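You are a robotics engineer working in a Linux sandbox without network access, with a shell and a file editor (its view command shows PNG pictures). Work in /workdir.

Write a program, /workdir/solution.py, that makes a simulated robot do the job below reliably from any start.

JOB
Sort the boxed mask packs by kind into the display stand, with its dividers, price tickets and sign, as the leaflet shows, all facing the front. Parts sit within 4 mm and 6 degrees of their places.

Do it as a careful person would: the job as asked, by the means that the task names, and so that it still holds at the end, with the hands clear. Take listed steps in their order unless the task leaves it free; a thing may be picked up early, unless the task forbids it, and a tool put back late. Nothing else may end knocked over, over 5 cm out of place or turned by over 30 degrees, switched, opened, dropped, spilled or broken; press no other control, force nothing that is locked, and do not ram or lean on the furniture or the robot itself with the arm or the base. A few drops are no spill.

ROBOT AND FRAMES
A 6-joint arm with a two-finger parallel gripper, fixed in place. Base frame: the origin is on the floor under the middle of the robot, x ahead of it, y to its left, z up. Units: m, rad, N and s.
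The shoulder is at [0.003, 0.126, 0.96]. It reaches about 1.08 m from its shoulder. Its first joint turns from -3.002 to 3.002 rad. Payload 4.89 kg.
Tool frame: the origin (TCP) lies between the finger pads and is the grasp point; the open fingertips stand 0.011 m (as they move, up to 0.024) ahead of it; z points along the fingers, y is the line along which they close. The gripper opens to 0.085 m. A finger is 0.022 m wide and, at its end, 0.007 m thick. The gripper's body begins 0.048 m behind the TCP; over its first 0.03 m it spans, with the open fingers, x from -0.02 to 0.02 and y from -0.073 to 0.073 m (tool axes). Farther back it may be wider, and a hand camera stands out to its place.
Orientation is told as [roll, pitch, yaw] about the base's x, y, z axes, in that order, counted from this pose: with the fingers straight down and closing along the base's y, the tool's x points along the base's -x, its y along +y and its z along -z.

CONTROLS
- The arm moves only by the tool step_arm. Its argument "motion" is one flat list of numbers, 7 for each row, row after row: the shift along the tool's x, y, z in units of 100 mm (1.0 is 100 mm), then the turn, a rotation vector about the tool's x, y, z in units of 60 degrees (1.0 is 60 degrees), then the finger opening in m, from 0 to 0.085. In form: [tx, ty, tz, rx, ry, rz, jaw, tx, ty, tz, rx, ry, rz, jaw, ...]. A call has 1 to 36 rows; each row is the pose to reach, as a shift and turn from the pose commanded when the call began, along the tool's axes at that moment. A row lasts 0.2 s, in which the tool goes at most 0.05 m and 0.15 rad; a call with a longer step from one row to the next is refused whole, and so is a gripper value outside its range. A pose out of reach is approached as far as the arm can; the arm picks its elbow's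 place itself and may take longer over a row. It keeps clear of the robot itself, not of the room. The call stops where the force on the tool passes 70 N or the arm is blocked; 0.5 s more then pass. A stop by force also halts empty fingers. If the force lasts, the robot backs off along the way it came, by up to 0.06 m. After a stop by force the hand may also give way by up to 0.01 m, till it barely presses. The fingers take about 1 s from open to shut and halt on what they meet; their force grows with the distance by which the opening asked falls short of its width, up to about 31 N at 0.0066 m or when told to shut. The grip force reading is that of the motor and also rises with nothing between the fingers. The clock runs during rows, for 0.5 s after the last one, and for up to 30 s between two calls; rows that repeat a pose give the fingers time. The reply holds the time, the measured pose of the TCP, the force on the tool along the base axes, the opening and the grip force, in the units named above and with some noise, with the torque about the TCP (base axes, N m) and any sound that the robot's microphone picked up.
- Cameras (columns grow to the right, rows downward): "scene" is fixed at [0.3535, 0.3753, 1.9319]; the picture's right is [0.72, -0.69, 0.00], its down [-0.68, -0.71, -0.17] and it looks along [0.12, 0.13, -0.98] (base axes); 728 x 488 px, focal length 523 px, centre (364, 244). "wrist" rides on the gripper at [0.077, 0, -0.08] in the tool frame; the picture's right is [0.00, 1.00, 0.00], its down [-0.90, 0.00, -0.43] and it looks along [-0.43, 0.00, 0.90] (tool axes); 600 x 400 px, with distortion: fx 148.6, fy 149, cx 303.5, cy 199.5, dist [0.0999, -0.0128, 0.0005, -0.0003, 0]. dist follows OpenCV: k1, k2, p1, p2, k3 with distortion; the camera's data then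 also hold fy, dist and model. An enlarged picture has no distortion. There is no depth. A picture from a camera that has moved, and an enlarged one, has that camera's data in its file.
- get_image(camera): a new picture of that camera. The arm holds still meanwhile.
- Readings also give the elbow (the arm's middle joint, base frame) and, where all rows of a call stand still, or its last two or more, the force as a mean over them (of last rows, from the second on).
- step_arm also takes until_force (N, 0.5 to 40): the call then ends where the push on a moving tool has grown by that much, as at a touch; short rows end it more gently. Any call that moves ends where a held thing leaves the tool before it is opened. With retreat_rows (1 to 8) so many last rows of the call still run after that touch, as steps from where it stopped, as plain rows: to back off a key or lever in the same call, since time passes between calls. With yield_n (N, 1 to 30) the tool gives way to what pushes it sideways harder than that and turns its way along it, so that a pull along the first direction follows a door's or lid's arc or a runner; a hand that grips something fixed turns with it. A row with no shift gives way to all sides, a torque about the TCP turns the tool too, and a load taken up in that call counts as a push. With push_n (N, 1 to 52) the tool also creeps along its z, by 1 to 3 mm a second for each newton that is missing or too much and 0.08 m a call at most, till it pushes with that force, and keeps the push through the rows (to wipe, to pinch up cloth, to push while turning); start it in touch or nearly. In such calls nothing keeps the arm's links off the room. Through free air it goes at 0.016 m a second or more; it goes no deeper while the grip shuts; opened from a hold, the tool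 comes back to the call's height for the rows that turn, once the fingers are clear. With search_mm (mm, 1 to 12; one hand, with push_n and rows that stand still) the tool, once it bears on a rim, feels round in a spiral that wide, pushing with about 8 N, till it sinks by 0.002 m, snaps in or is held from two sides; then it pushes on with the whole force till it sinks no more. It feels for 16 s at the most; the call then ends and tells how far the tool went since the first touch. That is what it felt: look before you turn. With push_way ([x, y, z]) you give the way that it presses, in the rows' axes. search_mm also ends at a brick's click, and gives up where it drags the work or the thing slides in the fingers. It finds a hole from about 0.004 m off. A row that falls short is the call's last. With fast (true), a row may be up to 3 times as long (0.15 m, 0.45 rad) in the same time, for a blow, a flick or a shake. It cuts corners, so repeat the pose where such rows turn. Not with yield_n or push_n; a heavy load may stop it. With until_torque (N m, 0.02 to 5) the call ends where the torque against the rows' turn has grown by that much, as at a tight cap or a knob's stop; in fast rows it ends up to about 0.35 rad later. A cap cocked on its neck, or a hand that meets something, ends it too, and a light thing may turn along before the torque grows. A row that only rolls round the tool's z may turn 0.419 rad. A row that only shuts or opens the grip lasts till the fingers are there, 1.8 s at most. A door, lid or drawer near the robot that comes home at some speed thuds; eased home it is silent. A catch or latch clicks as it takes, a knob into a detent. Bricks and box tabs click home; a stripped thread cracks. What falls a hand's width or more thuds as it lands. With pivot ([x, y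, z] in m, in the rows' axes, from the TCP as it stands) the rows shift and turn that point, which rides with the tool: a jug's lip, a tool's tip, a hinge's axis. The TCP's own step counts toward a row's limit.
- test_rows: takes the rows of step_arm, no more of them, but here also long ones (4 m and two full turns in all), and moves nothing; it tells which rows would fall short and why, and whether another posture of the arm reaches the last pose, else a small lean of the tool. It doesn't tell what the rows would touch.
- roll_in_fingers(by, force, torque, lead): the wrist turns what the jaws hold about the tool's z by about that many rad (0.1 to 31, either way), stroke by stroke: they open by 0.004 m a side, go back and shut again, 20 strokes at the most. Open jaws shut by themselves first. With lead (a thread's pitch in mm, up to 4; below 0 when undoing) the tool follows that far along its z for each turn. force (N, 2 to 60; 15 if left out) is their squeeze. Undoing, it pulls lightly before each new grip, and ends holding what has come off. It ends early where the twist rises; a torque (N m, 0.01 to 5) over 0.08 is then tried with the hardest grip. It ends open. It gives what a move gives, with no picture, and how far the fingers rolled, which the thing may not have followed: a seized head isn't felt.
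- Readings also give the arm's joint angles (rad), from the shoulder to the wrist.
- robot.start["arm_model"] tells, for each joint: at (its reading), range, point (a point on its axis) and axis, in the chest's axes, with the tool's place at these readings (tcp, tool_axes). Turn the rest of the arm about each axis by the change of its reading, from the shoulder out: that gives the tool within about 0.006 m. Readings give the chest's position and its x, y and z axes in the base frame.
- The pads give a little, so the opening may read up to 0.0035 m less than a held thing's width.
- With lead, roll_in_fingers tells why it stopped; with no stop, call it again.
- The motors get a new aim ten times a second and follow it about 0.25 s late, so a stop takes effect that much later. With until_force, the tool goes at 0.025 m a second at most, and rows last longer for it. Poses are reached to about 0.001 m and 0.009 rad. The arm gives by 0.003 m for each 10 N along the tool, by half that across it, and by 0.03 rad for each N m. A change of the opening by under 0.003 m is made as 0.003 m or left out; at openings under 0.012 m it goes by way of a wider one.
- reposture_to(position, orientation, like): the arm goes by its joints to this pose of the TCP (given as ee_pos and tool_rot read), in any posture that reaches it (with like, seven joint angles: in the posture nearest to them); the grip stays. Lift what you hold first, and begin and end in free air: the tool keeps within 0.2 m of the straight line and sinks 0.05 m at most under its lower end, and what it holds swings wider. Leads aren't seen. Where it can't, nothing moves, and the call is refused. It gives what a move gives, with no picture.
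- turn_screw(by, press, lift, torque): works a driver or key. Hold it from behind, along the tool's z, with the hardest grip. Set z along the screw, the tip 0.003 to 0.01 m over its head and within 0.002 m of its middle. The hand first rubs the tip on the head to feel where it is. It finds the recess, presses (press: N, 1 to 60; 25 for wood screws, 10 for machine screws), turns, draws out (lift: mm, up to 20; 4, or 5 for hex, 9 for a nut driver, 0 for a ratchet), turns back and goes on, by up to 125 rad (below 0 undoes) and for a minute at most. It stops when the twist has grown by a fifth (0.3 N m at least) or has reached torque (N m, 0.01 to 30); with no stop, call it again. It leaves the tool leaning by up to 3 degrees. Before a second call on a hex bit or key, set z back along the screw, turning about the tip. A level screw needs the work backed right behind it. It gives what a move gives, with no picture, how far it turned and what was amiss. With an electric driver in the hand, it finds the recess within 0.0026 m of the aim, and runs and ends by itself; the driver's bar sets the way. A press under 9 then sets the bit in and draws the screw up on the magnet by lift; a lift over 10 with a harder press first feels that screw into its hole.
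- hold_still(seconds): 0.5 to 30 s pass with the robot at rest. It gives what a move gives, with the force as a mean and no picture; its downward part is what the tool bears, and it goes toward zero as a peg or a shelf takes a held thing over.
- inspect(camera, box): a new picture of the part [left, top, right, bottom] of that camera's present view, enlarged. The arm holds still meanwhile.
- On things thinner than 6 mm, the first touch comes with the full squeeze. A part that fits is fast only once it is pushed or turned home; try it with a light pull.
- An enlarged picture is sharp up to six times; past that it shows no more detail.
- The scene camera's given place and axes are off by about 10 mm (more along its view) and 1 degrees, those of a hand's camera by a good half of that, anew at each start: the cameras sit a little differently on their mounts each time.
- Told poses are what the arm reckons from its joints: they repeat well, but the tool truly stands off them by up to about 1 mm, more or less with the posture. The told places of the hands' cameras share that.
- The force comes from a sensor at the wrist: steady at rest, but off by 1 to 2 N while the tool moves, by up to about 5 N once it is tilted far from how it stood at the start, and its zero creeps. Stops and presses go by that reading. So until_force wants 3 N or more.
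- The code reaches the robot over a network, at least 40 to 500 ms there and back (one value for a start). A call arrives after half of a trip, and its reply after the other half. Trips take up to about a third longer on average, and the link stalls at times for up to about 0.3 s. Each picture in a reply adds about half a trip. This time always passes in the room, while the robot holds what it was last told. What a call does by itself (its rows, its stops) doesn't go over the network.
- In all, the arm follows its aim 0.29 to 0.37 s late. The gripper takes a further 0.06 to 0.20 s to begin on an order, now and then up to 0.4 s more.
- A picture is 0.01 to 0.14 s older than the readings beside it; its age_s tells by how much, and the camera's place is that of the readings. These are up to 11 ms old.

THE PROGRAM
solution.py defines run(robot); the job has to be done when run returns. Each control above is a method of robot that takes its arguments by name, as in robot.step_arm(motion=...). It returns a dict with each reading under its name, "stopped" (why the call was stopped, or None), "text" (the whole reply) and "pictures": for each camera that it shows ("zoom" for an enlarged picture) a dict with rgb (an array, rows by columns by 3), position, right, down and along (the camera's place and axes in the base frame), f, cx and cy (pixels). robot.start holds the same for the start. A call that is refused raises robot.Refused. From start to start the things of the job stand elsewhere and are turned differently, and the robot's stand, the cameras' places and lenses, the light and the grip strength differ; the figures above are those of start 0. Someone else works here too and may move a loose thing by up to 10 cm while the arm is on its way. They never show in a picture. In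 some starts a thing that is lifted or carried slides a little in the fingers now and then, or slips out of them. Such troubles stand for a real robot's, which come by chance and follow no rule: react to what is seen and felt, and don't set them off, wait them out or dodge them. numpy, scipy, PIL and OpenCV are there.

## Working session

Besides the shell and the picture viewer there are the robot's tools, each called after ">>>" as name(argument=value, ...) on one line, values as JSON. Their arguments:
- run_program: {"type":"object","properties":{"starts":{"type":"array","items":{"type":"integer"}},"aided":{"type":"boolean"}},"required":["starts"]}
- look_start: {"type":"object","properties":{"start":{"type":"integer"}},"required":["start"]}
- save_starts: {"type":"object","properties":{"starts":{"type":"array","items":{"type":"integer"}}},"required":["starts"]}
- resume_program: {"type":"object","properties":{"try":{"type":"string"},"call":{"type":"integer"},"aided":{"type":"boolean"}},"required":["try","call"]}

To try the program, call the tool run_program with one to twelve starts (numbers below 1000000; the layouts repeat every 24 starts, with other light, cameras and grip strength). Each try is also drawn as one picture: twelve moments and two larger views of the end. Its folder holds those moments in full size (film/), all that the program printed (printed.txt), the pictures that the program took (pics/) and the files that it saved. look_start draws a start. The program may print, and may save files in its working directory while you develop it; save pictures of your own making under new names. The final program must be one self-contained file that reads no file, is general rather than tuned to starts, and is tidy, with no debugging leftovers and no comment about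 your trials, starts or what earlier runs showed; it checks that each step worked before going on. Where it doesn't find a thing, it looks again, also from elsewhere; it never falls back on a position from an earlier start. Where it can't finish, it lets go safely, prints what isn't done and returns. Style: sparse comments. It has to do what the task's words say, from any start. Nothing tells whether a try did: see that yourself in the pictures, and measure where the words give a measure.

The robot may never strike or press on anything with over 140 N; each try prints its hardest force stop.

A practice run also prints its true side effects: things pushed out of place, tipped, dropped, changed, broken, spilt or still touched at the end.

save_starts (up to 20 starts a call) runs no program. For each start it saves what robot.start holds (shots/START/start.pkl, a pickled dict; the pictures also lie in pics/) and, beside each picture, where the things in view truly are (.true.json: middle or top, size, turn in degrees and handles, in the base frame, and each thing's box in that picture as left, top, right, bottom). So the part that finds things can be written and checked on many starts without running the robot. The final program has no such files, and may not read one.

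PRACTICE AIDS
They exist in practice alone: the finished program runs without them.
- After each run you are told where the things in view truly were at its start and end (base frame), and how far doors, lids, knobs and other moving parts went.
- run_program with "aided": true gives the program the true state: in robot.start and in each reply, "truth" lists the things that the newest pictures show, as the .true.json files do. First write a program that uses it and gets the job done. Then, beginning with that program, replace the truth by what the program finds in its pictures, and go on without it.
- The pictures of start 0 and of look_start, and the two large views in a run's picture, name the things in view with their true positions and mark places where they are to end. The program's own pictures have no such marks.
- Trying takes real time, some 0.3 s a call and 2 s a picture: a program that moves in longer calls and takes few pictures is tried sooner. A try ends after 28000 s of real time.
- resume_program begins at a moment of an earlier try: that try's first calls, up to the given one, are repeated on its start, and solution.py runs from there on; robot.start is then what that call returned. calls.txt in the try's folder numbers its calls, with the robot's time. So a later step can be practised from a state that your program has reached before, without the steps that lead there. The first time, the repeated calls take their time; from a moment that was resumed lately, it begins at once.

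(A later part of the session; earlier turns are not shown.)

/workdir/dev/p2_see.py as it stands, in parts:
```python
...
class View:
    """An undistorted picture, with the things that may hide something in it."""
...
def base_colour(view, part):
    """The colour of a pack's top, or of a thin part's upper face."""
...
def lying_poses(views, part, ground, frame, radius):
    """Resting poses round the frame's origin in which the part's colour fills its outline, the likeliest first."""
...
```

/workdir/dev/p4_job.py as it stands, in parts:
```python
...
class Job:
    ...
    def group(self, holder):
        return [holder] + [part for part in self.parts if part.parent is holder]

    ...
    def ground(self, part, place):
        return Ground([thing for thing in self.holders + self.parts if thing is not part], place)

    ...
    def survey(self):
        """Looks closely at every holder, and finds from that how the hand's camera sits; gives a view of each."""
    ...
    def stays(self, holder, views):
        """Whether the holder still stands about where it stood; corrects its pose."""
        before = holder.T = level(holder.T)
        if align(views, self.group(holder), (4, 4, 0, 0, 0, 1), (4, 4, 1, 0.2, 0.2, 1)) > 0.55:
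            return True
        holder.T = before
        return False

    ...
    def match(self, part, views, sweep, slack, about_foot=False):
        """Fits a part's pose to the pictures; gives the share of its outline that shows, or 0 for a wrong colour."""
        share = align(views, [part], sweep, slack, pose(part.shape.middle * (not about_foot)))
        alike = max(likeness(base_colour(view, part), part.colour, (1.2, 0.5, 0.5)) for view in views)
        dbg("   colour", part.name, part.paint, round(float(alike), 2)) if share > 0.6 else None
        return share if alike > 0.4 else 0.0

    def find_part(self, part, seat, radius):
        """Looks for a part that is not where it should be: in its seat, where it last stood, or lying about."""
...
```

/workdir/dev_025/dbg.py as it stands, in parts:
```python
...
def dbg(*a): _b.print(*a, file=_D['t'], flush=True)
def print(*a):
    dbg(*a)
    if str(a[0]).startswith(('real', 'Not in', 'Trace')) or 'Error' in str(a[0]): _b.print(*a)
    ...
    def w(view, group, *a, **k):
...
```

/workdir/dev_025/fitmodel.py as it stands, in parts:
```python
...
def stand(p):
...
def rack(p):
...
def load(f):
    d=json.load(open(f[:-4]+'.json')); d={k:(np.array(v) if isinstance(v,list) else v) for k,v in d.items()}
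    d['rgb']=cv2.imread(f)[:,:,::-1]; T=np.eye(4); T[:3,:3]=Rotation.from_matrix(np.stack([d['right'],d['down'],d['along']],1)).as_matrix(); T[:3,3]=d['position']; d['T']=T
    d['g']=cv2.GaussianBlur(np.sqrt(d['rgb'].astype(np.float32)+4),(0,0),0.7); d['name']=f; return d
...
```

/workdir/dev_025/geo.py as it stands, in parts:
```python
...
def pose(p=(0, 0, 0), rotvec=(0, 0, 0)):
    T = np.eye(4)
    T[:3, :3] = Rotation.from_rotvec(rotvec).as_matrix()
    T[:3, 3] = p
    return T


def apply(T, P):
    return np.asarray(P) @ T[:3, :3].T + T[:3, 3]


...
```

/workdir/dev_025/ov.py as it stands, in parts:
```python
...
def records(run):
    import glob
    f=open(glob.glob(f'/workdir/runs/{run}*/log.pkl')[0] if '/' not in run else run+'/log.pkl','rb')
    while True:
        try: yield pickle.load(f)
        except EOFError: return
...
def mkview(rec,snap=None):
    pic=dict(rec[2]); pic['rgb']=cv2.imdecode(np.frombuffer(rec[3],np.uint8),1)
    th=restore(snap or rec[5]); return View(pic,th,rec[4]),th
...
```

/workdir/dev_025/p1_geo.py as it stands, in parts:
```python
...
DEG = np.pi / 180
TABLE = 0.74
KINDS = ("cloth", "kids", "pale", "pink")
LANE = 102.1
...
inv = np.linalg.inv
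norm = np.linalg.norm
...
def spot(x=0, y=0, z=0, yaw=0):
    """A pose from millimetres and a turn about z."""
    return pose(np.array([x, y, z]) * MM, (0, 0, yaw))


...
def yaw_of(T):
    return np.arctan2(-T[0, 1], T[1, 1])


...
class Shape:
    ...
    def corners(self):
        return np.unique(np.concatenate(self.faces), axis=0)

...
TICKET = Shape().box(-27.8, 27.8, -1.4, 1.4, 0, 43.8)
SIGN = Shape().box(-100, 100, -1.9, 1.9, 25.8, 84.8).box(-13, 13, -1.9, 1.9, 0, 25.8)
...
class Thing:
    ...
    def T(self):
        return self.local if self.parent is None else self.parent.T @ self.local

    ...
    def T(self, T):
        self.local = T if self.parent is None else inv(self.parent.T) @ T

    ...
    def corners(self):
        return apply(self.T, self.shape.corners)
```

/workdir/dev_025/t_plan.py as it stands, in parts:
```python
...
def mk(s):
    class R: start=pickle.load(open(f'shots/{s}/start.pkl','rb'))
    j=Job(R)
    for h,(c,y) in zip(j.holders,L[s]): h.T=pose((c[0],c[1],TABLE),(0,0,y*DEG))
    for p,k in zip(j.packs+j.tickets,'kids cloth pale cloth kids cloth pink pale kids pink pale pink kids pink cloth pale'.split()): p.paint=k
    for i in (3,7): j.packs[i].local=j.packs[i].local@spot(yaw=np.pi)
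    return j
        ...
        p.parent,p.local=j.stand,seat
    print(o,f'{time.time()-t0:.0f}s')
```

```bash
cd /workdir; for s in 134 135 136 137 138; do echo "######## $s"; grep -vE "^   \[v|HELD|^   <call|colour|^grip|^seated|mouth|^gauge|   off|^scene|^mount|^\[" runs/026_start$s/dbg.txt | awk '/=== ticket/{f=1} f' | grep -v "   print" | grep -v "probe 0 -[67]" | cut -c1-150 | sed -E 's/ +/ /g; s/price ticket stand frame//; s/=== ticket/==/' | uniq; done
```

```text
######## 134
== cloth stand [-153. -81. 14.] grasp [ 0. 0.22 -0.98] -0.0
DROPPED cloth lift0.08
 found 1.0 None [ 46. -19. 23. 0. 112. 140.] TRUE-EST -0.8 -0.1 -0.2 -178.6 tilt 73/77.2
LOST black  [ 18. -259. 22.] from drop [ 1. 21. 23.] yaw -3 tilt 73
== cloth tray [ 0. 5. 43.] grasp [ 0. 1. -0.] -0.0
== cloth tray [ 0. 92. 43.] grasp [ 0. 1. -0.] -0.0
== cloth tray [ 0. 5. 43.] grasp [ 0. 1. -0.] -0.0
== cloth rack [ 45. -38. 7.] grasp [ 0. 0.68 -0.73] -0.0
 probe 0 -10.3 TRUE-EST 0.9 0.8 0.5 0.1 tilt 0/0.5
== cloth stand [-153. -81. 14.] grasp [ 0. 0.22 -0.98] -0.0
== kids stand [-51. -81. 14.] grasp [ 0. 0.22 -0.98] -0.0
DROPPED kids lift0.06
 found 0.55 rack [-142. -43. 21. 9. -3. -0.] TRUE-EST 9.0 3.5 12.0 -2.8 tilt 15/10.2
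LOST green  [-163. -276. 34.] from drop [ 1. -4. 34.] yaw -5 tilt 15
a ticket is not to be seen
 found 0.85 None [-135. -42. 39. 4. 178. 22.] TRUE-EST -0.8 -0.8 5.1 -0.4 tilt 15/165.5
LOST green  [-163. -276. 34.] from drop [ 1. -4. 34.] yaw -5 tilt 15
there is no way to take hold of a ticket
== pale stand [ 51. -81. 14.] grasp [ 0. 0.22 -0.98] -0.0
DROPPED pale lift0.14
 found 0.41 rack [142. -43. 19. 13. 7. 1.] 
LOST white  [ 244. -576. -738.] from drop [ 139. -292. -738.] yaw -51 tilt 90
a ticket is not to be seen
 found 0.46 rack [144. -43. 22. 12. 1. 0.] 
LOST white  [ 244. -576. -738.] from drop [ 139. -292. -738.] yaw -51 tilt 90
a ticket is not to be seen
 found 0.57 rack [130. -43. 30. 15. -4. 0.] 
LOST white  [ 244. -576. -738.] from drop [ 139. -292. -738.] yaw -51 tilt 90
a ticket is not to be seen
== pink stand [153. -81. 14.] grasp [ 0. 0.22 -0.98] -0.0
DROPPED pink down0.06
 found 1.05 stand [172. 164. 28. -1. -0. 2.] TRUE-EST 0.7 0.9 0.9 -1.3 tilt 0/0.3
LOST white  [ 246. -572. -738.] from drop [ 90. -492. -738.] yaw -51 tilt 90
LOST pink  [153. -80. 32.] from drop [-2. -0. 32.] yaw -1 tilt 0
there is no way to take hold of a ticket
 found 0.38 rack [128. -43. 18. 12. -1. 0.] 
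LOST white  [ 246. -572. -738.] from drop [ 140. -291. -738.] yaw -51 tilt 90
a ticket is not to be seen
 found 0.22 rack [143. -42. 21. 13. 5. 0.] 
LOST white  [ 246. -572. -738.] from drop [ 140. -291. -738.] yaw -51 tilt 90
a ticket is not to be seen
 found 0.67 rack [146. -42. 29. 13. 5. -0.] 
LOST white  [ 246. -572. -738.] from drop [ 140. -291. -738.] yaw -51 tilt 90
a ticket is not to be seen
=== sign sign stand [ 0. 82. 164.] grasp [ 0. 0. -1.] -1.0
Not in its place: ticket kids
Not in its place: ticket pale
real 2116s cpu 206s calls 533 views 176 robot time 1230.0
######## 135
== cloth stand [-153. -81. 14.] grasp [ 0. 0.22 -0.98] -0.0
DROPPED cloth lift0.11
 found 1.01 rack [ 47. -37. 30. 2. -1. -0.] TRUE-EST -1.0 -0.3 -0.8 -0.1 tilt 0/1.8
LOST black  [ 64. -247. 28.] from drop [ 1. 2. 29.] yaw 4 tilt 0
== cloth stand [-153. -81. 14.] grasp [ 0. 0.22 -0.98] -0.0
== kids stand [-51. -81. 14.] grasp [ 0. 0.22 -0.98] -0.0
DROPPED kids lift0.15
 found 0.94 None [-197. 61. 1. 84. 36. 36.] TRUE-EST -0.2 2.4 -0.8 43.6 tilt 97/89.7
LOST green  [-186. -169. 4.] from drop [-68. 96. 4.] yaw 51 tilt 97
== kids tray [ 0. 92. 43.] grasp [ 0. 0.99 -0.14] -0.0
== kids rack [-135. -38. 7.] grasp [ 0. 0.56 -0.83] -0.0
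 probe 0 -9.2 TRUE-EST -0.2 0.8 0.1 -0.5 tilt 0/0.8
== kids stand [-51. -81. 14.] grasp [ 0. 0.22 -0.98] -0.0
== pale stand [ 51. -81. 14.] grasp [ 0. 0.22 -0.98] -0.0
DROPPED pale lift0.10
 found 0.98 None [139. -21. 23. 101. 8. 9.] TRUE-EST -0.3 0.1 0.0 -169.7 tilt 78/101.0
LOST white  [ 156. -224. 24.] from drop [ 3. 18. 24.] yaw 15 tilt 78
== pale tray [ 0. 5. 43.] grasp [ 0. 1. -0.] -0.0
== pale rack [-135. -38. 7.] grasp [ 0. 0.56 -0.83] -0.0
 probe 0 -8.6 TRUE-EST -0.3 1.0 -0.2 -0.4 tilt 0/0.7
== pale stand [ 51. -81. 14.] grasp [ 0. 0.22 -0.98] -0.0
== pink stand [153. -81. 14.] grasp [ 0. 0.22 -0.98] -0.0
DROPPED pink down0.09
 found 0.95 None [155. 136. 34. 120. -5. -2.] TRUE-EST -1.2 -1.8 1.0 -178.5 tilt 48/121.0
LOST pink  [152. -66. 33.] from drop [-1. 17. 33.] yaw 0 tilt 48
== pink tray [ 0. 5. 43.] grasp [ 0. 1. -0.] -0.0
== pink tray [ 0. 92. 43.] grasp [ 0. 0.99 -0.14] -0.0
== pink tray [ 0. 5. 43.] grasp [ 0. 0.99 -0.14] -0.0
== pink tray [ 0. 92. 43.] grasp [ 0. 0.99 -0.14] -0.0
== pink tray [ 0. 5. 43.] grasp [ 0. 0.99 -0.14] -0.0
== pink tray [ 0. 92. 43.] grasp [ 0. 0.99 -0.14] -0.0
== pink rack [-135. -38. 7.] grasp [ 0. 0.56 -0.83] -0.0
 probe 0 -9.2 TRUE-EST 0.0 0.5 0.2 -0.3 tilt 0/0.9
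== pink stand [153. -81. 14.] grasp [ 0. 0.22 -0.98] -0.0
=== sign sign stand [ 0. 82. 164.] grasp [-0.56 0. -0.83] 0.8
a sign won't go in
=== sign sign stand [ 0. 82. 164.] grasp [-0.56 0. -0.83] 0.8
real 2697s cpu 159s calls 800 views 281 robot time 1812.7
######## 136
== cloth stand [-153. -81. 14.] grasp [ 0. 0.22 -0.98] -0.0
== kids stand [-51. -81. 14.] grasp [ 0. 0.22 -0.98] -0.0
== pale stand [ 51. -81. 14.] grasp [ 0. 0.22 -0.98] -0.0
DROPPED pale fly
 found 0.97 None [167. 87. 1. 6. 124. 124.] TRUE-EST 0.4 -0.5 -0.3 -173.0 tilt 90/89.9
LOST white  [ 140. -153. -0.] from drop [ 84. -42. 1.] yaw -19 tilt 90
== pale tray [ 0. 5. 43.] grasp [ 0. -1. -0.] -0.0
== pale rack [135. -38. 7.] grasp [ 0. -0.56 -0.83] -0.0
 probe 0 -9.4 TRUE-EST 0.1 -0.4 -0.5 179.2 tilt 179/0.8
== pale stand [ 51. -81. 14.] grasp [ 0. 0.22 -0.98] -0.0
a ticket is the other way round
there is no way to take hold of a ticket
== pink stand [153. -81. 14.] grasp [ 0. 0.22 -0.98] -0.0
there is no way to take hold of a ticket
=== sign sign stand [ 0. 82. 164.] grasp [ 0. 0. -1.] -1.0
Not in its place: ticket pale
real 1648s cpu 88s calls 428 views 135 robot time 952.4
######## 137
== cloth stand [-153. -81. 14.] grasp [ 0. 0.22 -0.98] -0.0
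== kids stand [-51. -81. 14.] grasp [ 0. 0.22 -0.98] -0.0
DROPPED kids fly
 found 0.94 None [-124. 33. 4. 5. 125. 125.] TRUE-EST 1.8 2.7 0.5 99.0 tilt 90/90.0
LOST green  [-105. -204. 5.] from drop [-14. 29. 6.] yaw 4 tilt 90
there is no way to take hold of a ticket
== pale stand [ 51. -81. 14.] grasp [ 0. 0.22 -0.98] -0.0
DROPPED pale down0.10
 found 0.57 stand [ 40. 144. 34. -7. 2. -6.] TRUE-EST 8.6 7.4 -12.5 0.2 tilt 127/7.4
LOST white  [ 57. -73. 22.] from drop [ 6. 13. 22.] yaw 0 tilt 127
a ticket is not to be seen
 found 0.91 None [ 50. 149. 20. 8. 155. 85.] TRUE-EST 1.5 0.6 -0.7 0.3 tilt 127/122.1
LOST white  [ 57. -73. 22.] from drop [ 6. 13. 22.] yaw 0 tilt 127
there is no way to take hold of a ticket
== pink stand [153. -81. 14.] grasp [ 0. 0.22 -0.98] -0.0
DROPPED pink down0.16
 found 1.01 stand [142. 133. 29. 1. -0. -6.] TRUE-EST -1.8 -0.4 1.3 0.0 tilt 0/1.2
LOST pink  [150. -81. 32.] from drop [-4. 0. 32.] yaw 0 tilt 0
there is no way to take hold of a ticket
=== sign sign stand [ 0. 82. 164.] grasp [-0.56 0. -0.83] 0.8
the rack had to be looked for
=== sign sign stand [ 0. 82. 164.] grasp [-0.56 0. -0.83] 0.8
a sign is not where it was put
 found 0.7 stand [ 4. 309. 207. 0. 0. -6.] TRUE-EST -1.0 0.6 -0.1 -0.1 tilt 0/0.4
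LOST mask sign stand frame [ -3. 82. 208.] from drop [ -2. -1. 207.] yaw 0 tilt 0
Not in its place: ticket kids
Not in its place: ticket pale
real 1962s cpu 150s calls 490 views 164 robot time 1144.7
######## 138
== cloth stand [-153. -81. 14.] grasp [ 0. 0.22 -0.98] -0.0
== kids stand [-51. -81. 14.] grasp [ 0. 0.22 -0.98] -0.0
DROPPED kids lift0.12
 found 0.97 None [-122. -29. 22. 17. -107. -132.] TRUE-EST 0.6 -0.2 1.3 -165.5 tilt 79/78.2
LOST green  [-123. -235. 22.] from drop [10. 13. 22.] yaw 20 tilt 79
== kids tray [ 0. -48. 43.] grasp [ 0. 1. -0.] -0.0
== kids rack [-135. -38. 7.] grasp [ 0. 0.78 -0.62] -0.0
 probe 0 -10.1 TRUE-EST -1.2 0.0 1.2 0.3 tilt 1/0.7
== kids stand [-51. -81. 14.] grasp [ 0. 0.22 -0.98] -0.0
== pale stand [ 51. -81. 14.] grasp [ 0. 0.22 -0.98] -0.0
DROPPED pale fly
 found 0.3 rack [132. -37. 29. -8. -7. -1.] 
LOST white  [ 104. -166. 27.] from drop [-2. -0. 27.] yaw 5 tilt 0
a ticket is not to be seen
 found 0.51 rack [132. -41. 23. 8. -2. -0.] 
LOST white  [ 104. -166. 27.] from drop [-2. -0. 27.] yaw 5 tilt 0
a ticket is not to be seen
 found 0.48 rack [143. -32. 25. -15. 2. 0.] 
LOST white  [ 104. -166. 27.] from drop [-2. -0. 27.] yaw 5 tilt 0
a ticket is not to be seen
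== pink stand [153. -81. 14.] grasp [ 0. 0.22 -0.98] -0.0
DROPPED pink down0.06
 found 0.27 stand [170. 93. 30. -0. 2. -5.] TRUE-EST -9.5 3.5 0.3 -0.3 tilt 7/2.3
LOST white  [ 104. -167. 27.] from drop [-49. -85. 27.] yaw 5 tilt 0
LOST pink  [151. -82. 32.] from drop [-2. -0. 32.] yaw 0 tilt 7
a ticket is not to be seen
 found 0.97 stand [162. 96. 31. 6. -1. -6.] TRUE-EST -0.8 1.4 -0.6 0.2 tilt 7/6.4
LOST white  [ 104. -167. 27.] from drop [-49. -85. 27.] yaw 5 tilt 0
LOST pink  [151. -82. 32.] from drop [-1. -0. 32.] yaw 0 tilt 7
== pink stand [153. -81. 14.] grasp [ 0. 0.22 -0.98] -0.0
 found 0.38 rack [139. -35. 25. -5. 7. 1.] 
LOST white  [ 104. -167. 26.] from drop [-1. -0. 27.] yaw 5 tilt 0
a ticket is not to be seen
 found 0.52 rack [131. -41. 22. 8. -0. -0.] 
LOST white  [ 104. -167. 26.] from drop [-1. -0. 27.] yaw 5 tilt 0
a ticket is not to be seen
 found 0.69 rack [144. -32. 25. -15. 4. 0.] 
LOST white  [ 104. -167. 26.] from drop [-1. -0. 27.] yaw 5 tilt 0
== pale stand [ 51. -81. 14.] grasp [ 0. 0.22 -0.98] -0.0
the fingers missed a ticket
 found 0.5 rack [155. -23. 27. -34. 14. -0.] 
LOST white  [ 104. -167. 26.] from drop [-43. 45. 27.] yaw 5 tilt 0
a ticket is not to be seen
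 found 0.23 rack [139. -33. 33. -7. 4. -0.] 
LOST white  [ 104. -167. 26.] from drop [-43. 45. 27.] yaw 5 tilt 0
a ticket is not to be seen
=== sign sign stand [ 0. 82. 164.] grasp [ 0. 0. -1.] -1.0
Not in its place: ticket pale
real 2118s cpu 189s calls 518 views 170 robot time 1319.8
```

```bash
cd /workdir; cat dev/outs.py; python dev/outs.py 014 015 016 017 018 019 021 022 023 025 026 2>&1 | tail -60
```

```text
# outs.py RUNS: real slip-outs
import sys,glob; sys.path.insert(0,'/workdir/dev')
from ov import *
tot={}
for run in sys.argv[1:]:
  for d in sorted(glob.glob(f'/workdir/runs/{run}_*')):
    if not os.path.exists(d+'/log.pkl'): continue
    prev=None; t0=None; z0=None
    for r in records(d):
        if r[0]!='call' or r[2]!='step_arm': continue
        o=r[4]; held=o['gripper_force']>6 and o['gripper_width']>0.002
        if prev and 'left the tool' in (o['stopped'] or '') and t0:
            w=prev['gripper_width']; want='pack' if abs(w-.0175)<.002 else 'ticket' if w>.04 else 'divider' if w<.0034 else 'sign'
            print(d[14:],r[1],want,f"t {o['time_s']:.0f} +{o['time_s']-t0:.1f}s lift {1000*(o['ee_pos'][2]-p0[2]):.0f} aside {1000*norm(np.subtract(o['ee_pos'],p0)[:2]):.0f}",'thud' if 'thud' in o['text'] else '')
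        if held and t0 is None: t0,p0=o['time_s'],o['ee_pos']
        if not held: t0=None
        prev=o
015_start3 233 ticket t 546 +7.4s lift 66 aside 226 
015_start3 244 ticket t 568 +7.6s lift 43 aside 178 
015_start3 264 ticket t 610 +2.6s lift 203 aside 0 thud
015_start3 272 sign t 625 +2.3s lift 199 aside 0 thud
015_start8 137 pack t 360 +1.6s lift 104 aside 1 
015_start8 255 ticket t 641 +2.6s lift 203 aside 1 thud
015_start9 123 pack t 305 +2.4s lift 202 aside 1 
017_start1 249 ticket t 704 +9.7s lift 136 aside 243 thud
017_start10 27 divider t 78 +2.0s lift 121 aside 0 
017_start13 262 sign t 640 +1.5s lift 111 aside 0 
017_start3 39 divider t 99 +1.4s lift 102 aside 1 
019_start19 869 pack t 1252 +1031.7s lift 165 aside 436 thud
021_start32 46 divider t 106 +1.5s lift 101 aside 0 
021_start32 380 ticket t 816 +34.6s lift 204 aside 162 thud
021_start32 415 ticket t 888 +43.6s lift 201 aside 164 
021_start45 375 ticket t 812 +9.6s lift 39 aside 220 
022_start37 430 ticket t 1044 +13.5s lift 179 aside 239 thud
022_start46 66 divider t 145 +1.4s lift 106 aside 1 
022_start46 92 divider t 202 +24.6s lift 203 aside 163 thud
022_start46 389 ticket t 794 +1.8s lift 121 aside 1 
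022_start48 725 pack t 1162 +833.5s lift 104 aside 361 
022_start48 1106 ticket t 2229 +12.5s lift 204 aside 231 thud
022_start48 1139 ticket t 2329 +6.3s lift 208 aside 260 thud
022_start48 1156 sign t 2397 +5.1s lift 65 aside 5 
022_start48 1161 pack t 2406 +2.2s lift 67 aside 1 
022_start48 1164 pack t 2412 +1.8s lift 62 aside 2 
022_start48 1167 pack t 2418 +1.7s lift 69 aside 2 
022_start48 1173 pack t 2431 +1.8s lift 69 aside 2 
023_start51 27 divider t 70 +1.8s lift 126 aside 0 
023_start70 381 sign t 874 +1.9s lift 114 aside 1 
025_start112 354 ticket t 710 +2.4s lift 203 aside 1 thud
025_start116 46 divider t 108 +1.5s lift 115 aside 1 
025_start116 354 ticket t 728 +8.6s lift 43 aside 146 
025_start125 106 pack t 234 +1.7s lift 110 aside 3 
025_start125 374 ticket t 740 +7.6s lift 137 aside 188 thud
025_start126 299 pack t 701 +1.8s lift 103 aside 0 
025_start127 27 divider t 69 +1.5s lift 113 aside 0 
025_start127 59 divider t 138 +1.6s lift 115 aside 0 
026_start132 244 pack t 569 +6.4s lift 206 aside 430 thud
026_start132 352 ticket t 879 +2.4s lift 141 aside 0 
026_start133 66 divider t 167 +2.0s lift 133 aside 0 
```

```bash
cd /workdir; cat dev/ov.py; cat dev/t_lying.py; grep -n "found\|DROPPED" runs/026_start129/dbg.txt | head; grep -n "\[v" runs/026_start129/dbg.txt | awk '{print $2}' | uniq | tail -22 | tr '\n' ' '
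```

```text
# ov.py RUNDIR out cols scale view... : overlays of the state after the last fit of each view (vNb = before fits)
import sys,pickle,os
exec(''.join(open(f'/workdir/dev/{p}.py').read() for p in ('p1_geo','p2_see','p3_arm')))
SH=dict(STAND=STAND,RACK=RACK,TRAY=TRAY,PACK=PACK,DIVIDER=DIVIDER,TICKET=TICKET,SIGN=SIGN,PALM=PALM)
def records(run):
    import glob
    f=open(glob.glob(f'/workdir/runs/{run}*/log.pkl')[0] if '/' not in run else run+'/log.pkl','rb')
    while True:
        try: yield pickle.load(f)
        except EOFError: return
def restore(snap):
    th=[Thing(n,SH[s] if s in SH else finger_shape(s),p,None,l) for n,s,p,_,l in snap]
    for t,r in zip(th,snap): t.parent=None if r[3] is None else th[r[3]]
    return th
def mkview(rec,snap=None):
    pic=dict(rec[2]); pic['rgb']=cv2.imdecode(np.frombuffer(rec[3],np.uint8),1)
    th=restore(snap or rec[5]); return View(pic,th,rec[4]),th
def overlay(view,things,sc=1,g=0.7):
    im=cv2.resize((255*(view.rgb[:,:,::-1]/255.)**g).astype(np.uint8),None,fx=sc,fy=sc,interpolation=cv2.INTER_CUBIC if sc>=1 else cv2.INTER_AREA)
    for t in things:
        P,N=edge_probes(view,[t],np.eye(4))
        if len(P):
            for u in view.project(P): cv2.circle(im,tuple((((u+.5)*sc-.5)*16).astype(int)),8,(0,0,255) if t.paint is None else (0,255,0) if t.parent is None else (255,255,0),-1,cv2.LINE_AA,4)
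    return im
def sheet(out,ims,cols):
    H=max(i.shape[0] for i in ims); W=max(i.shape[1] for i in ims)
    ims=[np.pad(i,((0,H-i.shape[0]),(0,W-i.shape[1]),(0,0))) for i in ims]
    while len(ims)%cols: ims.append(ims[0]*0)
    cv2.imwrite(out,np.vstack([np.hstack(ims[i:i+cols]) for i in range(0,len(ims),cols)]))
if __name__=='__main__':
    run,out,cols,sc=sys.argv[1],sys.argv[2],int(sys.argv[3]),float(sys.argv[4]); V={}; A={}
    for r in records(run):
        if r[0]=='view': V[r[1]]=r
        elif r[0]!='call': A[r[1]]=r[-1]
    ims=[]
    for a in sys.argv[5:]:
        n=int(a.rstrip('br')); v,th=mkview(V[n],None if a.endswith('b') else A.get(n))
        im=overlay(v,[] if a.endswith('r') else th,sc); cv2.putText(im,a,(3,16),0,0.6,(0,0,255),2); ims.append(im)
    sheet(out,ims,cols)
# t_lying.py [RUN]: lying tickets of a run, replanned offline
import sys; a=sys.argv[1:]; sys.argv=['x']; sys.path.insert(0,'/workdir/dev')
from t_plan import *
import ov,glob,os,collections
def states(run):
    fn=f'/workdir/tmp/lying_{run}.pkl'
    if not os.path.exists(fn):
        out=[]
        for d in sorted(glob.glob(f'/workdir/runs/{run}_*')):
            seen=set(); best={}
            for r in ov.records(d):
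                if r[0]=='align' and r[-1][r[2][0]][3] is None and r[2][0]>4 and r[5]>0.85:
                    i=r[2][0]
                    if i in best and best[i][0]<r[1]-2: continue
                    if i not in best or r[5]>best[i][1]: best[i]=(r[1],r[5],r[-1])
            out+=[(int(d.split('start')[1]),i,b[2]) for i,b in best.items()]
        pickle.dump(out,open(fn,'wb'))
    for s,i,snap in pickle.load(open(fn,'rb')):
        j=mk(s%24)
        for t,(n,sh,paint,par,local) in list(zip(j.things,snap))[1:]: t.paint,t.parent,t.local=paint,None if par is None else j.things[par],local
        p=j.things[i]
        g=Ground([t for t in j.holders+j.parts if t is not p],p.T[:3,3]); p.local=g.settled(p)
        yield s,j,p
def why(j,p):
    out=collections.Counter(); others=j.obstacles(p); arm=j.arm; op=j.opening(p,None); best=-9
    for g in grasps(p):
        T=p.T@g
        k='span' if arm.span(T)>SPAN else 'cramped' if arm.cramped(T) else 'roll' if abs(arm.roll(T))>2.95 else 'table' if arm.lowest(T,finger_shape(op).corners)[2]<TABLE else None
        if k is None:
            loc=apply(inv(T),others); f,pm=finger_shape(op).gap(loc),PALM.gap(loc)-.004
            k='finger%d'%(f*1000) if f<.002 else 'palm%d'%(pm*1000) if pm<.002 else 'wrist' if arm.clearance(T,op,others)<.002 else 'ok' if j.has_room(p,p.T,g,op) else 'shaft'
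        out[k]+=1
    return dict(out)
if __name__=='__main__':
    for s,j,p in states(a[0]):
        if p.shape is not TICKET or a[1:] and str(s) not in a: continue
        c=p.T@pose(p.shape.middle); seat=spot((KINDS.index(p.paint)-1.5)*LANE,-81,10); t0=time.time()
        print(s,p.paint,'rack',np.round((inv(j.rack.T)@c)[:3,3]*1000),'r %.2f'%norm(c[:2,3]),'slope %d'%(np.arccos(abs(c[2,1]))/DEG),end=' ')
        L0=p.local; r=route(j,p,seat); print(r,end=' ')
        if '!!' in r:
            p.parent,p.local=None,L0
            for t in j.tickets:
                if t is not p: t.parent,t.local=j.stand,spot((KINDS.index(t.paint)-1.5)*LANE,-81,10)
            r=route(j,p,seat); print('MID',r,end=' '); p.parent,p.local=None,L0
            j.sign.parent,j.sign.local=j.stand,spot(0,82,164); w=why(j,p); r=route(j,p,seat); print('LATER',r,w if '!!' in r else '',end=' ')
        print('%.0fs'%(time.time()-t0),flush=True)
228:DROPPED cloth fly
281:   found 1.0 None [ -97.   62.    3.    2. -131. -122.]  TRUE-EST -0.0 1.8 -0.1 -1.5 tilt 82/93.9
291:DROPPED kids fly
341:   found 0.78 stand [-47. 100.  25.  15.   1.   3.]  TRUE-EST -4.5 -20.3 -5.3 -27.6 tilt 69/15.5
393:   found 1.0 None [-51.  81.  14.  36.  90. 134.]  TRUE-EST 0.6 0.7 0.7 150.8 tilt 69/70.6
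403:DROPPED pale fly
447:   found 1.0 None [ 114.   57.    3.   13. -125. -114.]  TRUE-EST 0.8 1.0 0.7 14.8 tilt 98/94.9
[v88 [v89 [v90 [v94 [v95 [v96 [v100 [v101 [v102 [v106 [v107 [v111 [v112 [v115 [v116 [v120 [v121 [v124 [v125 [v126 [v127 [v128 
```

```bash
cd /workdir; python dev/ov.py 026_start129 tmp/a.png 3 0.7 98r 99r 100 104r 105r 106 109r 110r 111; python - <<'EOF'
import cv2; print(cv2.imread('/workdir/tmp/a.png').shape)
EOF
```

```text
(831, 1260, 3)
```

View /workdir/tmp/a.png

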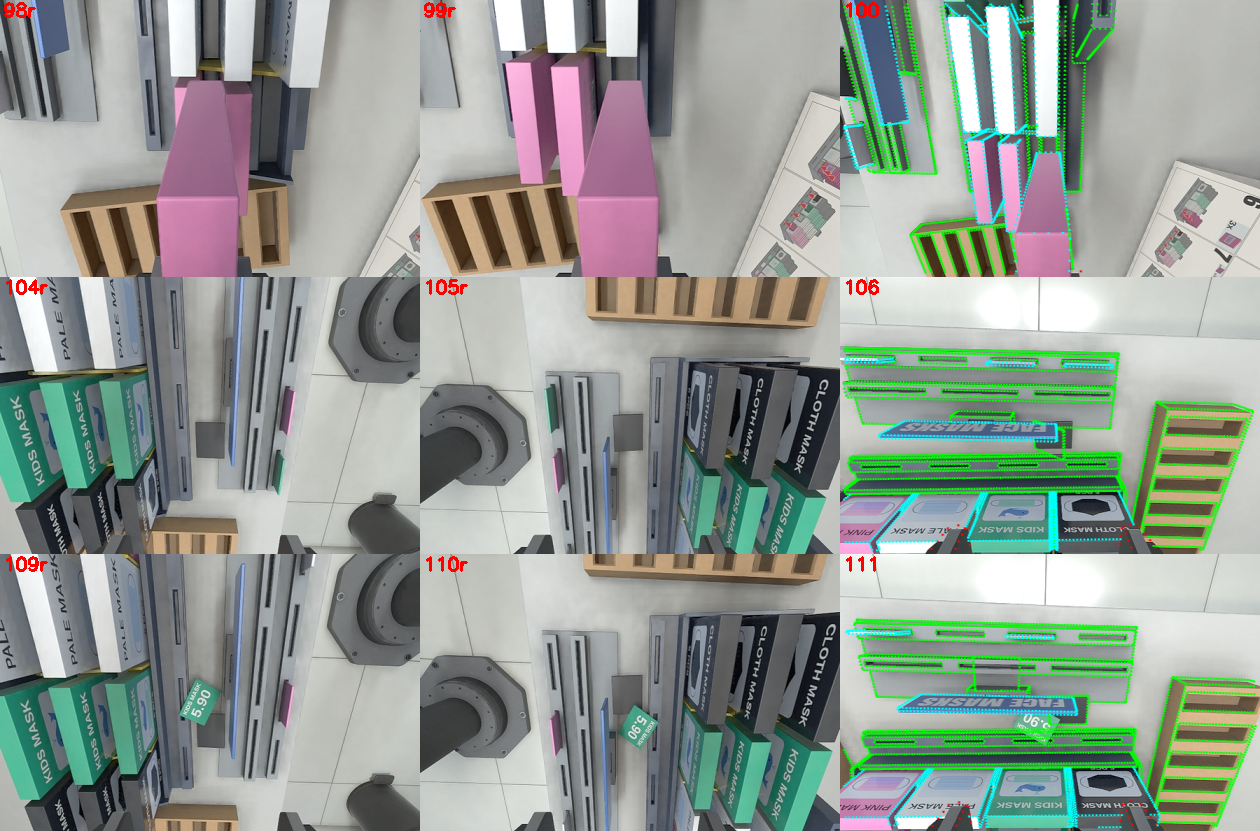

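```bash
cd /workdir; timeout 560 python dev/t_lying.py 026 2>&1 | cut -c1-260
```

```text
129 cloth rack [-97.  62.   3.] r 0.72 slope 4 !! MID !! LATER B-90d41>t>B-34d27>r>F13d25  34s
129 kids rack [-51.  81.  14.] r 0.72 slope 24 !! MID !! LATER B-90d24>t>B-34d27>r>F13d25  41s
129 pale rack [114.  57.   3.] r 0.67 slope 5 !! MID !! LATER B-90d41>t>B-34d27>r>F13d25  40s
130 pink rack [137. 188.  77.] r 0.80 slope 86 !! MID !! LATER !! {'span': 54, 'roll': 13, 'table': 13} 38s
131 cloth rack [ 47. -19.  24.] r 0.62 slope 13 F-90d41>t>B-34d27>r>F13d19 7s
131 kids rack [-134.   75.    1.] r 0.72 slope 0 F-90d41>t>B-34d27>r>F13d19 8s
131 pink rack [-46. -16.  24.] r 0.62 slope 13 F-90d41>t>B-34d27>r>F13d19 12s
132 cloth rack [ 45. -43.  18.] r 0.60 slope 2 !! MID F-90d41>t>B-34d27>r>F13d25 LATER F-90d41>t>B-34d27>r>F13d25  34s
132 kids rack [-121.  -21.   24.] r 0.65 slope 89 !! MID !! LATER !! {'span': 40, 'table': 30, 'roll': 10} 32s
133 cloth rack [-21.  22.  22.] r 0.68 slope 58 !! MID !! LATER !! {'table': 21, 'span': 34, 'roll': 23, 'finger-3': 2} 28s
133 pale rack [94. -9. 26.] r 0.63 slope 1 F-52d29>r>F13d25 3s
134 cloth rack [ 46. -19.  23.] r 0.54 slope 12 !! MID B-90d41>t>B-34d27>r>F13d19 LATER B-90d41>t>B-34d27>r>F13d25  35s
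134 kids rack [-134.  -45.   34.] r 0.55 slope 86 !! MID !! LATER !! {'table': 43, 'roll': 16, 'cramped': 18, 'finger-4': 1, 'finger0': 1, 'palm-20': 1} 36s
135 kids rack [-197.   61.    2.] r 0.79 slope 3 F-82d38>t>B-43d28>r>F13d22 8s
135 pale rack [139. -22.  23.] r 0.62 slope 12 F-90d41>t>B-34d27>r>F13d22 9s
135 pink rack [155. 136.  34.] r 0.78 slope 32 F-90d41>t>B-34d27>r>F13d25 11s
136 pale rack [167.  87.   1.] r 0.72 slope 0 B-90d41>t>B-34d27>r>F13d22 11s
137 kids rack [-124.   34.    4.] r 0.73 slope 0 !! MID !! LATER F-90d41>t>B-43d28>r>F13d25  33s
137 pale rack [154.  29.  -0.] r 0.65 slope 1 !! MID !! LATER F-90d41>t>B-43d28>r>F13d25  29s
138 kids rack [-122.  -30.   21.] r 0.64 slope 12 !! MID B-90d41>t>B-43d28>r>F13d25 LATER B-90d41>t>B-43d28>r>F13d25  35s
```

```bash
cd /workdir; for s in 133 138 134 130; do echo $s; grep -n "found\|DROPPED\|\[v" runs/026_start$s/dbg.txt | awk '/DROPPED/{print; n=0} /\[v/{v=$2} /found/{print "   ",v,$3,$4}' | head -24; done
```

```text
133
    [v27 0.91 rack
249:DROPPED cloth fly
    [v110 0.91 None
294:DROPPED kids fly
    [v115 0.21 rack
    [v118 0.24 rack
    [v121 0.32 rack
419:DROPPED pale lift0.14
    [v126 0.95 None
    [v144 0.24 rack
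    [v147 0.21 rack
    [v150 0.25 rack
138
246:DROPPED kids lift0.12
    [v111 0.97 None
356:DROPPED pale fly
    [v131 0.3 rack
    [v134 0.51 rack
    [v137 0.48 rack
485:DROPPED pink down0.06
    [v143 0.27 stand
    [v146 0.97 stand
    [v154 0.38 rack
    [v157 0.52 rack
    [v160 0.69 rack
    [v164 0.5 rack
    [v167 0.23 rack
134
243:DROPPED cloth lift0.08
    [v114 1.0 None
378:DROPPED kids lift0.06
    [v144 0.55 rack
    [v147 0.85 None
467:DROPPED pale lift0.14
    [v152 0.41 rack
    [v155 0.46 rack
    [v158 0.57 rack
584:DROPPED pink down0.06
    [v164 1.05 stand
    [v167 0.38 rack
    [v170 0.22 rack
    [v173 0.67 rack
130
271:DROPPED pink fly
    [v121 0.96 None
```

```bash
cd /workdir; python dev/ov.py 026_start133 tmp/b1.png 3 0.7 113r 114r 115r; python dev/ov.py 026_start138 tmp/b2.png 3 0.7 129r 130r 131r; python dev/ov.py 026_start134 tmp/b3.png 3 0.7 142r 143r 144r;  python - <<'EOF'
import cv2,numpy as np
ims=[cv2.imread(f'/workdir/tmp/b{i}.png') for i in (1,2,3)]
W=max(i.shape[1] for i in ims)
cv2.imwrite('/workdir/tmp/a.png',np.vstack([np.pad(i,((0,0),(0,W-i.shape[1]),(0,0))) for i in ims]))
EOF
```

```text
(no output)
```

View /workdir/tmp/a.png

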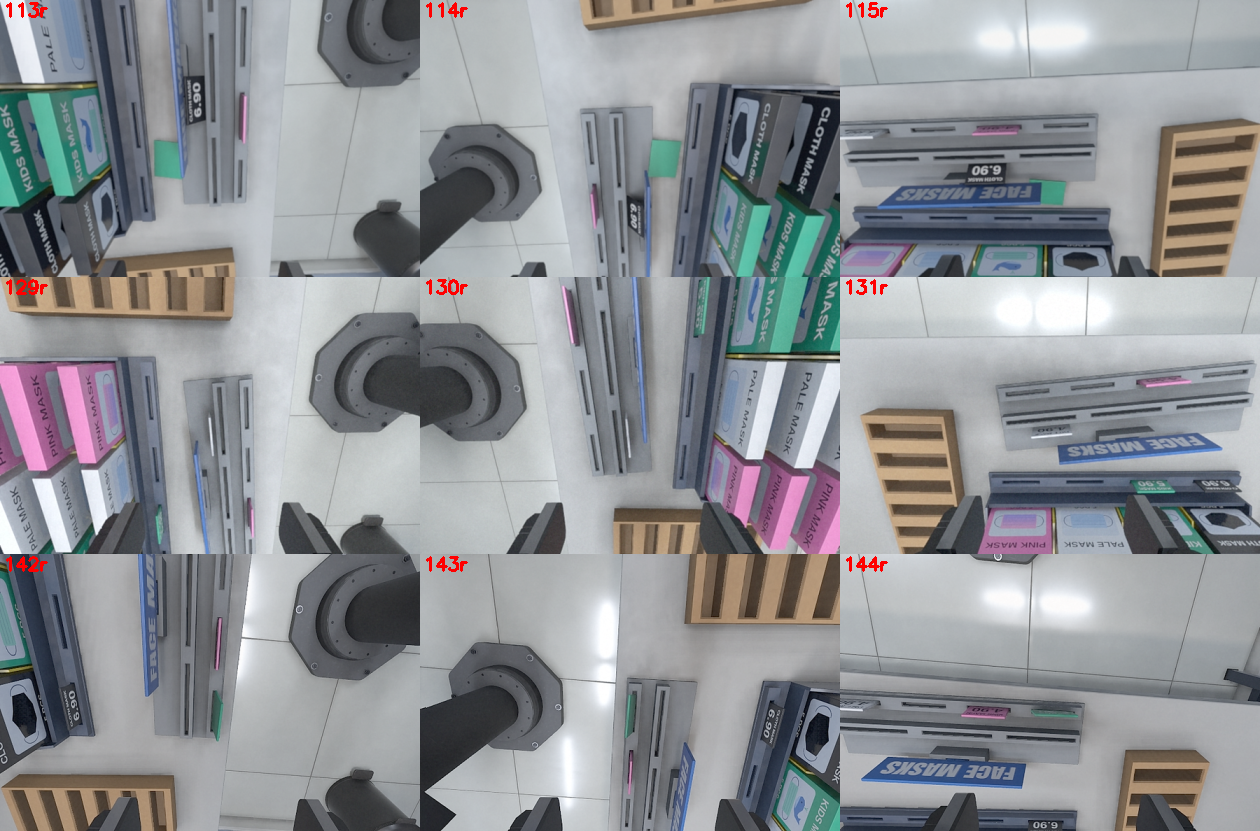

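```bash
cd /workdir; ls dev; cat > dev/fdata.py <<'EOF'
# fdata.py RUNS: collects the searches for lost parts (three views, state, truth) into tmp/find_RUN.pkl
import sys,glob,re; sys.path.insert(0,'/workdir/dev')
from ov import *
for run in sys.argv[1:]:
  out=[]
  for d in sorted(glob.glob(f'/workdir/runs/{run}_*')):
    if not os.path.exists(d+'/log.pkl'): continue
    txt=open(d+'/dbg.txt').read().split('\n'); want=[]; v=None; first=True
    for l in txt:
        m=re.match(r'   \[v(\d+) align (\D+)(\d+) ',l)
        if m: v=int(m.group(1)); idx=int(m.group(3)) if int(m.group(3))>4 else None if not 'idx' in dir() else idx
        if l.startswith('   found'): want.append((v,idx,l))
    V={}; truth=None; TR={}
    for r in records(d):
        if r[0]=='view' and any(0<=w[0]-r[1]<=2 for w in want): V[r[1]]=r; TR[r[1]]=truth
        if r[0]=='call': truth=r[4].get('truth')
    for v,idx,l in want:
        if all(k in V for k in (v-2,v-1,v)): out.append(dict(start=int(d.split('start')[1]),v=v,idx=idx,line=l,views=[V[k] for k in (v-2,v-1,v)],truth=[TR[k] for k in (v-2,v-1,v)]))
  pickle.dump(out,open(f'/workdir/tmp/find_{run}.pkl','wb')); print(run,len(out))
EOF
python dev/fdata.py 026 025 022; python - <<'EOF'
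import pickle
o=pickle.load(open('/workdir/tmp/find_026.pkl','rb'))
print(o[0]['truth'][0][:3]); print(o[0]['views'][0][2].keys())
EOF
```

```text
build.sh
calls.py
carries.py
clean_020.py
clean_024.py
dbg.py
ends.py
events.py
fitmodel.py
gdata.py
geo.py
gstat.py
gviews.py
held.py
layouts.pkl
moved.py
odd.py
old
outs.py
ov.py
p1_geo.py
p2_see.py
p3_arm.py
p4_job.py
pics.py
q.npy
short.py
slides.py
slips.py
t_apart.py
t_face.py
t_flat.py
t_gauge.py
t_hold.py
t_lying.py
t_paint.py
t_plan.py
t_prof.py
t_scene.py
t_sees.py
t_sign.py
t_why.py
tick.py
wob.py
x_drop.py
x_grip.py
x_reach.py
026 67
025 13
022 57
[{'name': 'mask display stand', 'centre': [0.451, 0.678, 0.835], 'size': [0.413, 0.182, 0.19], 'yaw': -42.0, 'tilt': 0, 'foot_top_z': [0.74, 0.93]}, {'name': 'lane divider', 'centre': [0.378, 0.749, 0.804], 'size': [0.003, 0.095, 0.113], 'yaw': -43.0, 'tilt': 0, 'foot_top_z': [0.748, 0.861]}, {'name': 'lane divider', 'centre': [0.452, 0.679, 0.804], 'size': [0.003, 0.095, 0.113], 'yaw': -43.0, 'tilt': 0, 'foot_top_z': [0.748, 0.861]}]
dict_keys(['position', 'right', 'down', 'along', 'f', 'cx', 'cy', 'age_s'])
```

```bash
cd /workdir; cat > dev/fdata.py <<'EOF'
# fdata.py RUNS: collects the searches for lost parts (three views, state, truth) into tmp/find_RUN.pkl
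import sys,glob,re; sys.path.insert(0,'/workdir/dev')
from ov import *
for run in sys.argv[1:]:
  out=[]
  for d in sorted(glob.glob(f'/workdir/runs/{run}_*')):
    if not os.path.exists(d+'/log.pkl'): continue
    txt=open(d+'/dbg.txt').read().split('\n'); want=[]; v=None; idx=None; survey={}; surveying=True
    for l in txt:
        m=re.match(r'   \[v(\d+) align (\D+)(\d+) ',l)
        if l.startswith('mount'): surveying=False
        if m:
            v=int(m.group(1))
            if int(m.group(3))>4: idx=int(m.group(3))
            elif surveying: survey[int(m.group(3))]=v
        if l.startswith('   found'): want.append((v,idx,l))
    if not want: continue
    V={}; truth=None; TR={}; S={}
    for r in records(d):
        if r[0]=='view' and (any(0<=w[0]-r[1]<=2 for w in want) or r[1] in survey.values()): V[r[1]]=r; TR[r[1]]=truth
        if r[0]=='align' and r[1] in survey.values(): S[r[1]]=r[-1]
        if r[0]=='call': truth=r[4].get('truth')
    colours={}
    for h,n in survey.items():
        view,th=mkview(V[n],S[n]); view.things=th[1:]
        for i,t in enumerate(th):
            if t.parent is th[h]: colours[i]=base_colour(view,t)
    for v,idx,l in want:
        if all(k in V for k in (v-2,v-1,v)): out.append(dict(start=int(d.split('start')[1]),v=v,idx=idx,line=l,colour=colours[idx],views=[V[k] for k in (v-2,v-1,v)],truth=[TR[k] for k in (v-2,v-1,v)]))
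  pickle.dump(out,open(f'/workdir/tmp/find_{run}.pkl','wb')); print(run,len(out))
EOF
python dev/fdata.py 026 025 022
cat > dev/t_find.py <<'EOF'
# t_find.py RUN [start[:view]]...: replays the searches for lost parts
import sys; a=sys.argv[1:]; sys.argv=['x']; sys.path.insert(0,'/workdir/dev')
import t_plan; from t_plan import *
import ov
VERB=[]
def _dbg(*x):
    if VERB: print(*x)
t_plan.dbg=_dbg; t_plan.ftr=t_plan.terr=lambda x:''; t_plan.report_lost=lambda *x:0
NAMES=dict(cloth='black',kids='green',pale='white',pink='pink')
def cases(a):
    seen=set()
    for run in a[0].split(','):
      for c in pickle.load(open(f'/workdir/tmp/find_{run}.pkl','rb')):
        if a[1:] and not {str(c['start']),f"{c['start']}:{c['v']}"}&set(a[1:]): continue
        j=mk(c['start']%24); snap=c['views'][0][5]
        for t,(n,sh,paint,par,local) in list(zip(j.things,snap))[1:]: t.paint,t.parent,t.local=paint,None if par is None else j.things[par],local
        p=j.things[c['idx']]; p.colour=c['colour']
        views=[]
        for r in c['views']:
            pic=dict(r[2]); pic['rgb']=cv2.imdecode(np.frombuffer(r[3],np.uint8),1); views.append(View(pic,j.things,r[4]))
        near=(views[0].T[:3,3]+views[1].T[:3,3])/2; radius=min((0.12,0.16,0.24),key=lambda r:abs(views[0].T[2,3]-TABLE-0.26-r)); near[2]=TABLE
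        key=(NAMES.get(p.paint,'')+' price' if p.shape is TICKET else p.name)
        cand=[x for T in c['truth'] for x in T or [] if key in x['name'] and all(norm(np.array(x['centre'])-q.corners.mean(0))>0.012 for q in j.parts if q.name==p.name and q is not p)]
        tr=cand[0] if cand else None
        k=(run,c['start'],c['idx'],radius,tuple(np.round(tr['centre'],2)) if tr else 0)
        if k in seen: continue
        seen.add(k)
        j.missing[p]=near; it=iter(views); j.view_from=lambda *x:0; j.look=lambda *x,it=it:next(it); j.track=lambda h,v,j=j:j.stays(h,v)
        lane=KINDS.index(p.paint) if p.paint in KINDS else 0
        seat=spot((lane-1.5)*LANE,-81,10) if p.shape is TICKET else spot(0,82,164) if p.shape is SIGN else spot(0,3,8,90*DEG)
        yield c,j,p,seat,radius,tr,views
if __name__=='__main__':
    if a[-1]=='-v': VERB.append(1); a=a[:-1]
    for c,j,p,seat,radius,tr,views in cases(a):
        if p.shape is not TICKET: continue
        t0=time.time(); o=f"{c['start']}:{c['v']} {p.paint} r{radius} true {tr and np.round(apply(inv(j.rack.T),np.array(tr['centre']))*1000).astype(int)} tilt {tr and tr['tilt']}: "
        try:
            j.find_part(p,seat,radius); m=apply(p.T,p.shape.middle)
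            o+=f"{p.parent and p.parent.name} err {tr and np.round((tr['centre']-m)*1000).astype(int)} tilt {np.arccos(p.T[2,2])/DEG:.0f}"+(' WRONG' if not tr or norm(tr['centre']-m)>0.005 else '')
        except Trouble as e: o+='NOT SEEN'+(' (floor)' if not tr or tr['centre'][2]<0.5 else '')
        print(o,f'{time.time()-t0:.0f}s',flush=True)
EOF
timeout 500 python dev/t_find.py 026 133:115 -v | head -60
```

```text
026 67
025 13
022 57
   found 0.21 rack [-127.  -40.   23.    7.    3.   -0.] 
133:115 kids r0.12 true [-106   68    3] tilt 83: NOT SEEN 9s
```

```bash
cd /workdir; cat > tmp/x1.py <<'EOF'
import sys; sys.path.insert(0,'/workdir/dev')
from t_find import *
for c,j,p,seat,radius,tr,views in cases(a):
    near=j.missing[p]; frame=pose(near,(0,0,yaw_of(j.stand.T))); ground=j.ground(p,near)
    for v in views: v.things=j.holders+j.parts
    print(p.colour, tr)
    P=lying_poses(views,p,ground,frame,radius)
    for k,T in enumerate(P):
        d=norm(apply(T,p.shape.middle)-tr['centre'])
        if k<8 or d<0.02: print(k,np.round(apply(inv(j.rack.T),apply(T,p.shape.middle))*1000),'%.0f mm'%(d*1000),'tilt %.0f'%(np.arccos(T[2,2])/DEG))
        if k>80: break
EOF
python tmp/x1.py 026 133:115 138:131 134:144 137:131 | head -70;  grep -n "found\|DROPPED\|\[v" runs/026_start137/dbg.txt | awk '/DROPPED/{print; n=0} /\[v/{v=$2} /found/{print "   ",v,$3,$4}' | head -24
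```

```text
[ 4.5364127  -0.349761   -0.03617811] {'name': 'green price ticket', 'centre': [0.306, 0.685, 0.744], 'size': [0.056, 0.003, 0.044], 'yaw': -52.0, 'tilt': 83, 'foot_top_z': [0.74, 0.749]}
0 [-161.   73.    1.] 55 mm tilt 90
1 [-148.   24.   22.] 63 mm tilt 104
2 [-145.  -25.   23.] 102 mm tilt 104
3 [-89.  22.  18.] 51 mm tilt 61
4 [-145.  -25.   28.] 103 mm tilt 100
5 [-49.  69.   9.] 58 mm tilt 80
6 [-54.  69.  21.] 55 mm tilt 90
7 [-89.  22.  17.] 51 mm tilt 120
[ 4.248427   -0.41787314 -0.04698324] {'name': 'green price ticket', 'centre': [0.218, 0.503, 0.774], 'size': [0.056, 0.003, 0.044], 'yaw': -46.0, 'tilt': 15, 'foot_top_z': [0.747, 0.8]}
0 [-138.  -41.   38.] 5 mm tilt 158
1 [-138.  -46.   39.] 7 mm tilt 178
2 [-138.  -41.   45.] 11 mm tilt 90
3 [-37.  -8.  33.] 103 mm tilt 90
4 [-156.   31.    9.] 80 mm tilt 104
5 [-139.  -17.   33.] 25 mm tilt 138
6 [-52.  -8.  40.] 89 mm tilt 90
7 [-23.  -7.  31.] 117 mm tilt 80
8 [-133.  -46.   45.] 12 mm tilt 90
11 [-144.  -32.   24.] 17 mm tilt 100
14 [-138.  -46.   45.] 12 mm tilt 90
21 [-138.  -41.   39.] 6 mm tilt 178
26 [-148.  -32.   34.] 17 mm tilt 111
32 [-144.  -32.   23.] 18 mm tilt 100
68 [-133.  -41.   45.] 11 mm tilt 90
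[ 4.8801823  -0.06291199  0.08000374] {'name': 'white price ticket', 'centre': [0.458, 0.472, 0.767], 'size': [0.056, 0.003, 0.044], 'yaw': -41.0, 'tilt': 0, 'foot_top_z': [0.745, 0.789]}
0 [157.  25.  18.] 53 mm tilt 90
1 [153.  30.   4.] 54 mm tilt 90
2 [ 16. -25.  24.] 99 mm tilt 104
3 [119. -15.  26.] 35 mm tilt 100
4 [ 36. -12.  32.] 75 mm tilt 90
5 [ 41. -13.  32.] 71 mm tilt 104
6 [ 56. -14.  35.] 59 mm tilt 64
7 [127.  67.  10.] 57 mm tilt 80
    [v73 1.05 tray
280:DROPPED kids fly
    [v137 0.94 None
348:DROPPED pale down0.10
    [v143 0.57 stand
    [v146 0.91 None
437:DROPPED pink down0.16
    [v152 1.01 stand
    [v164 0.7 stand
```

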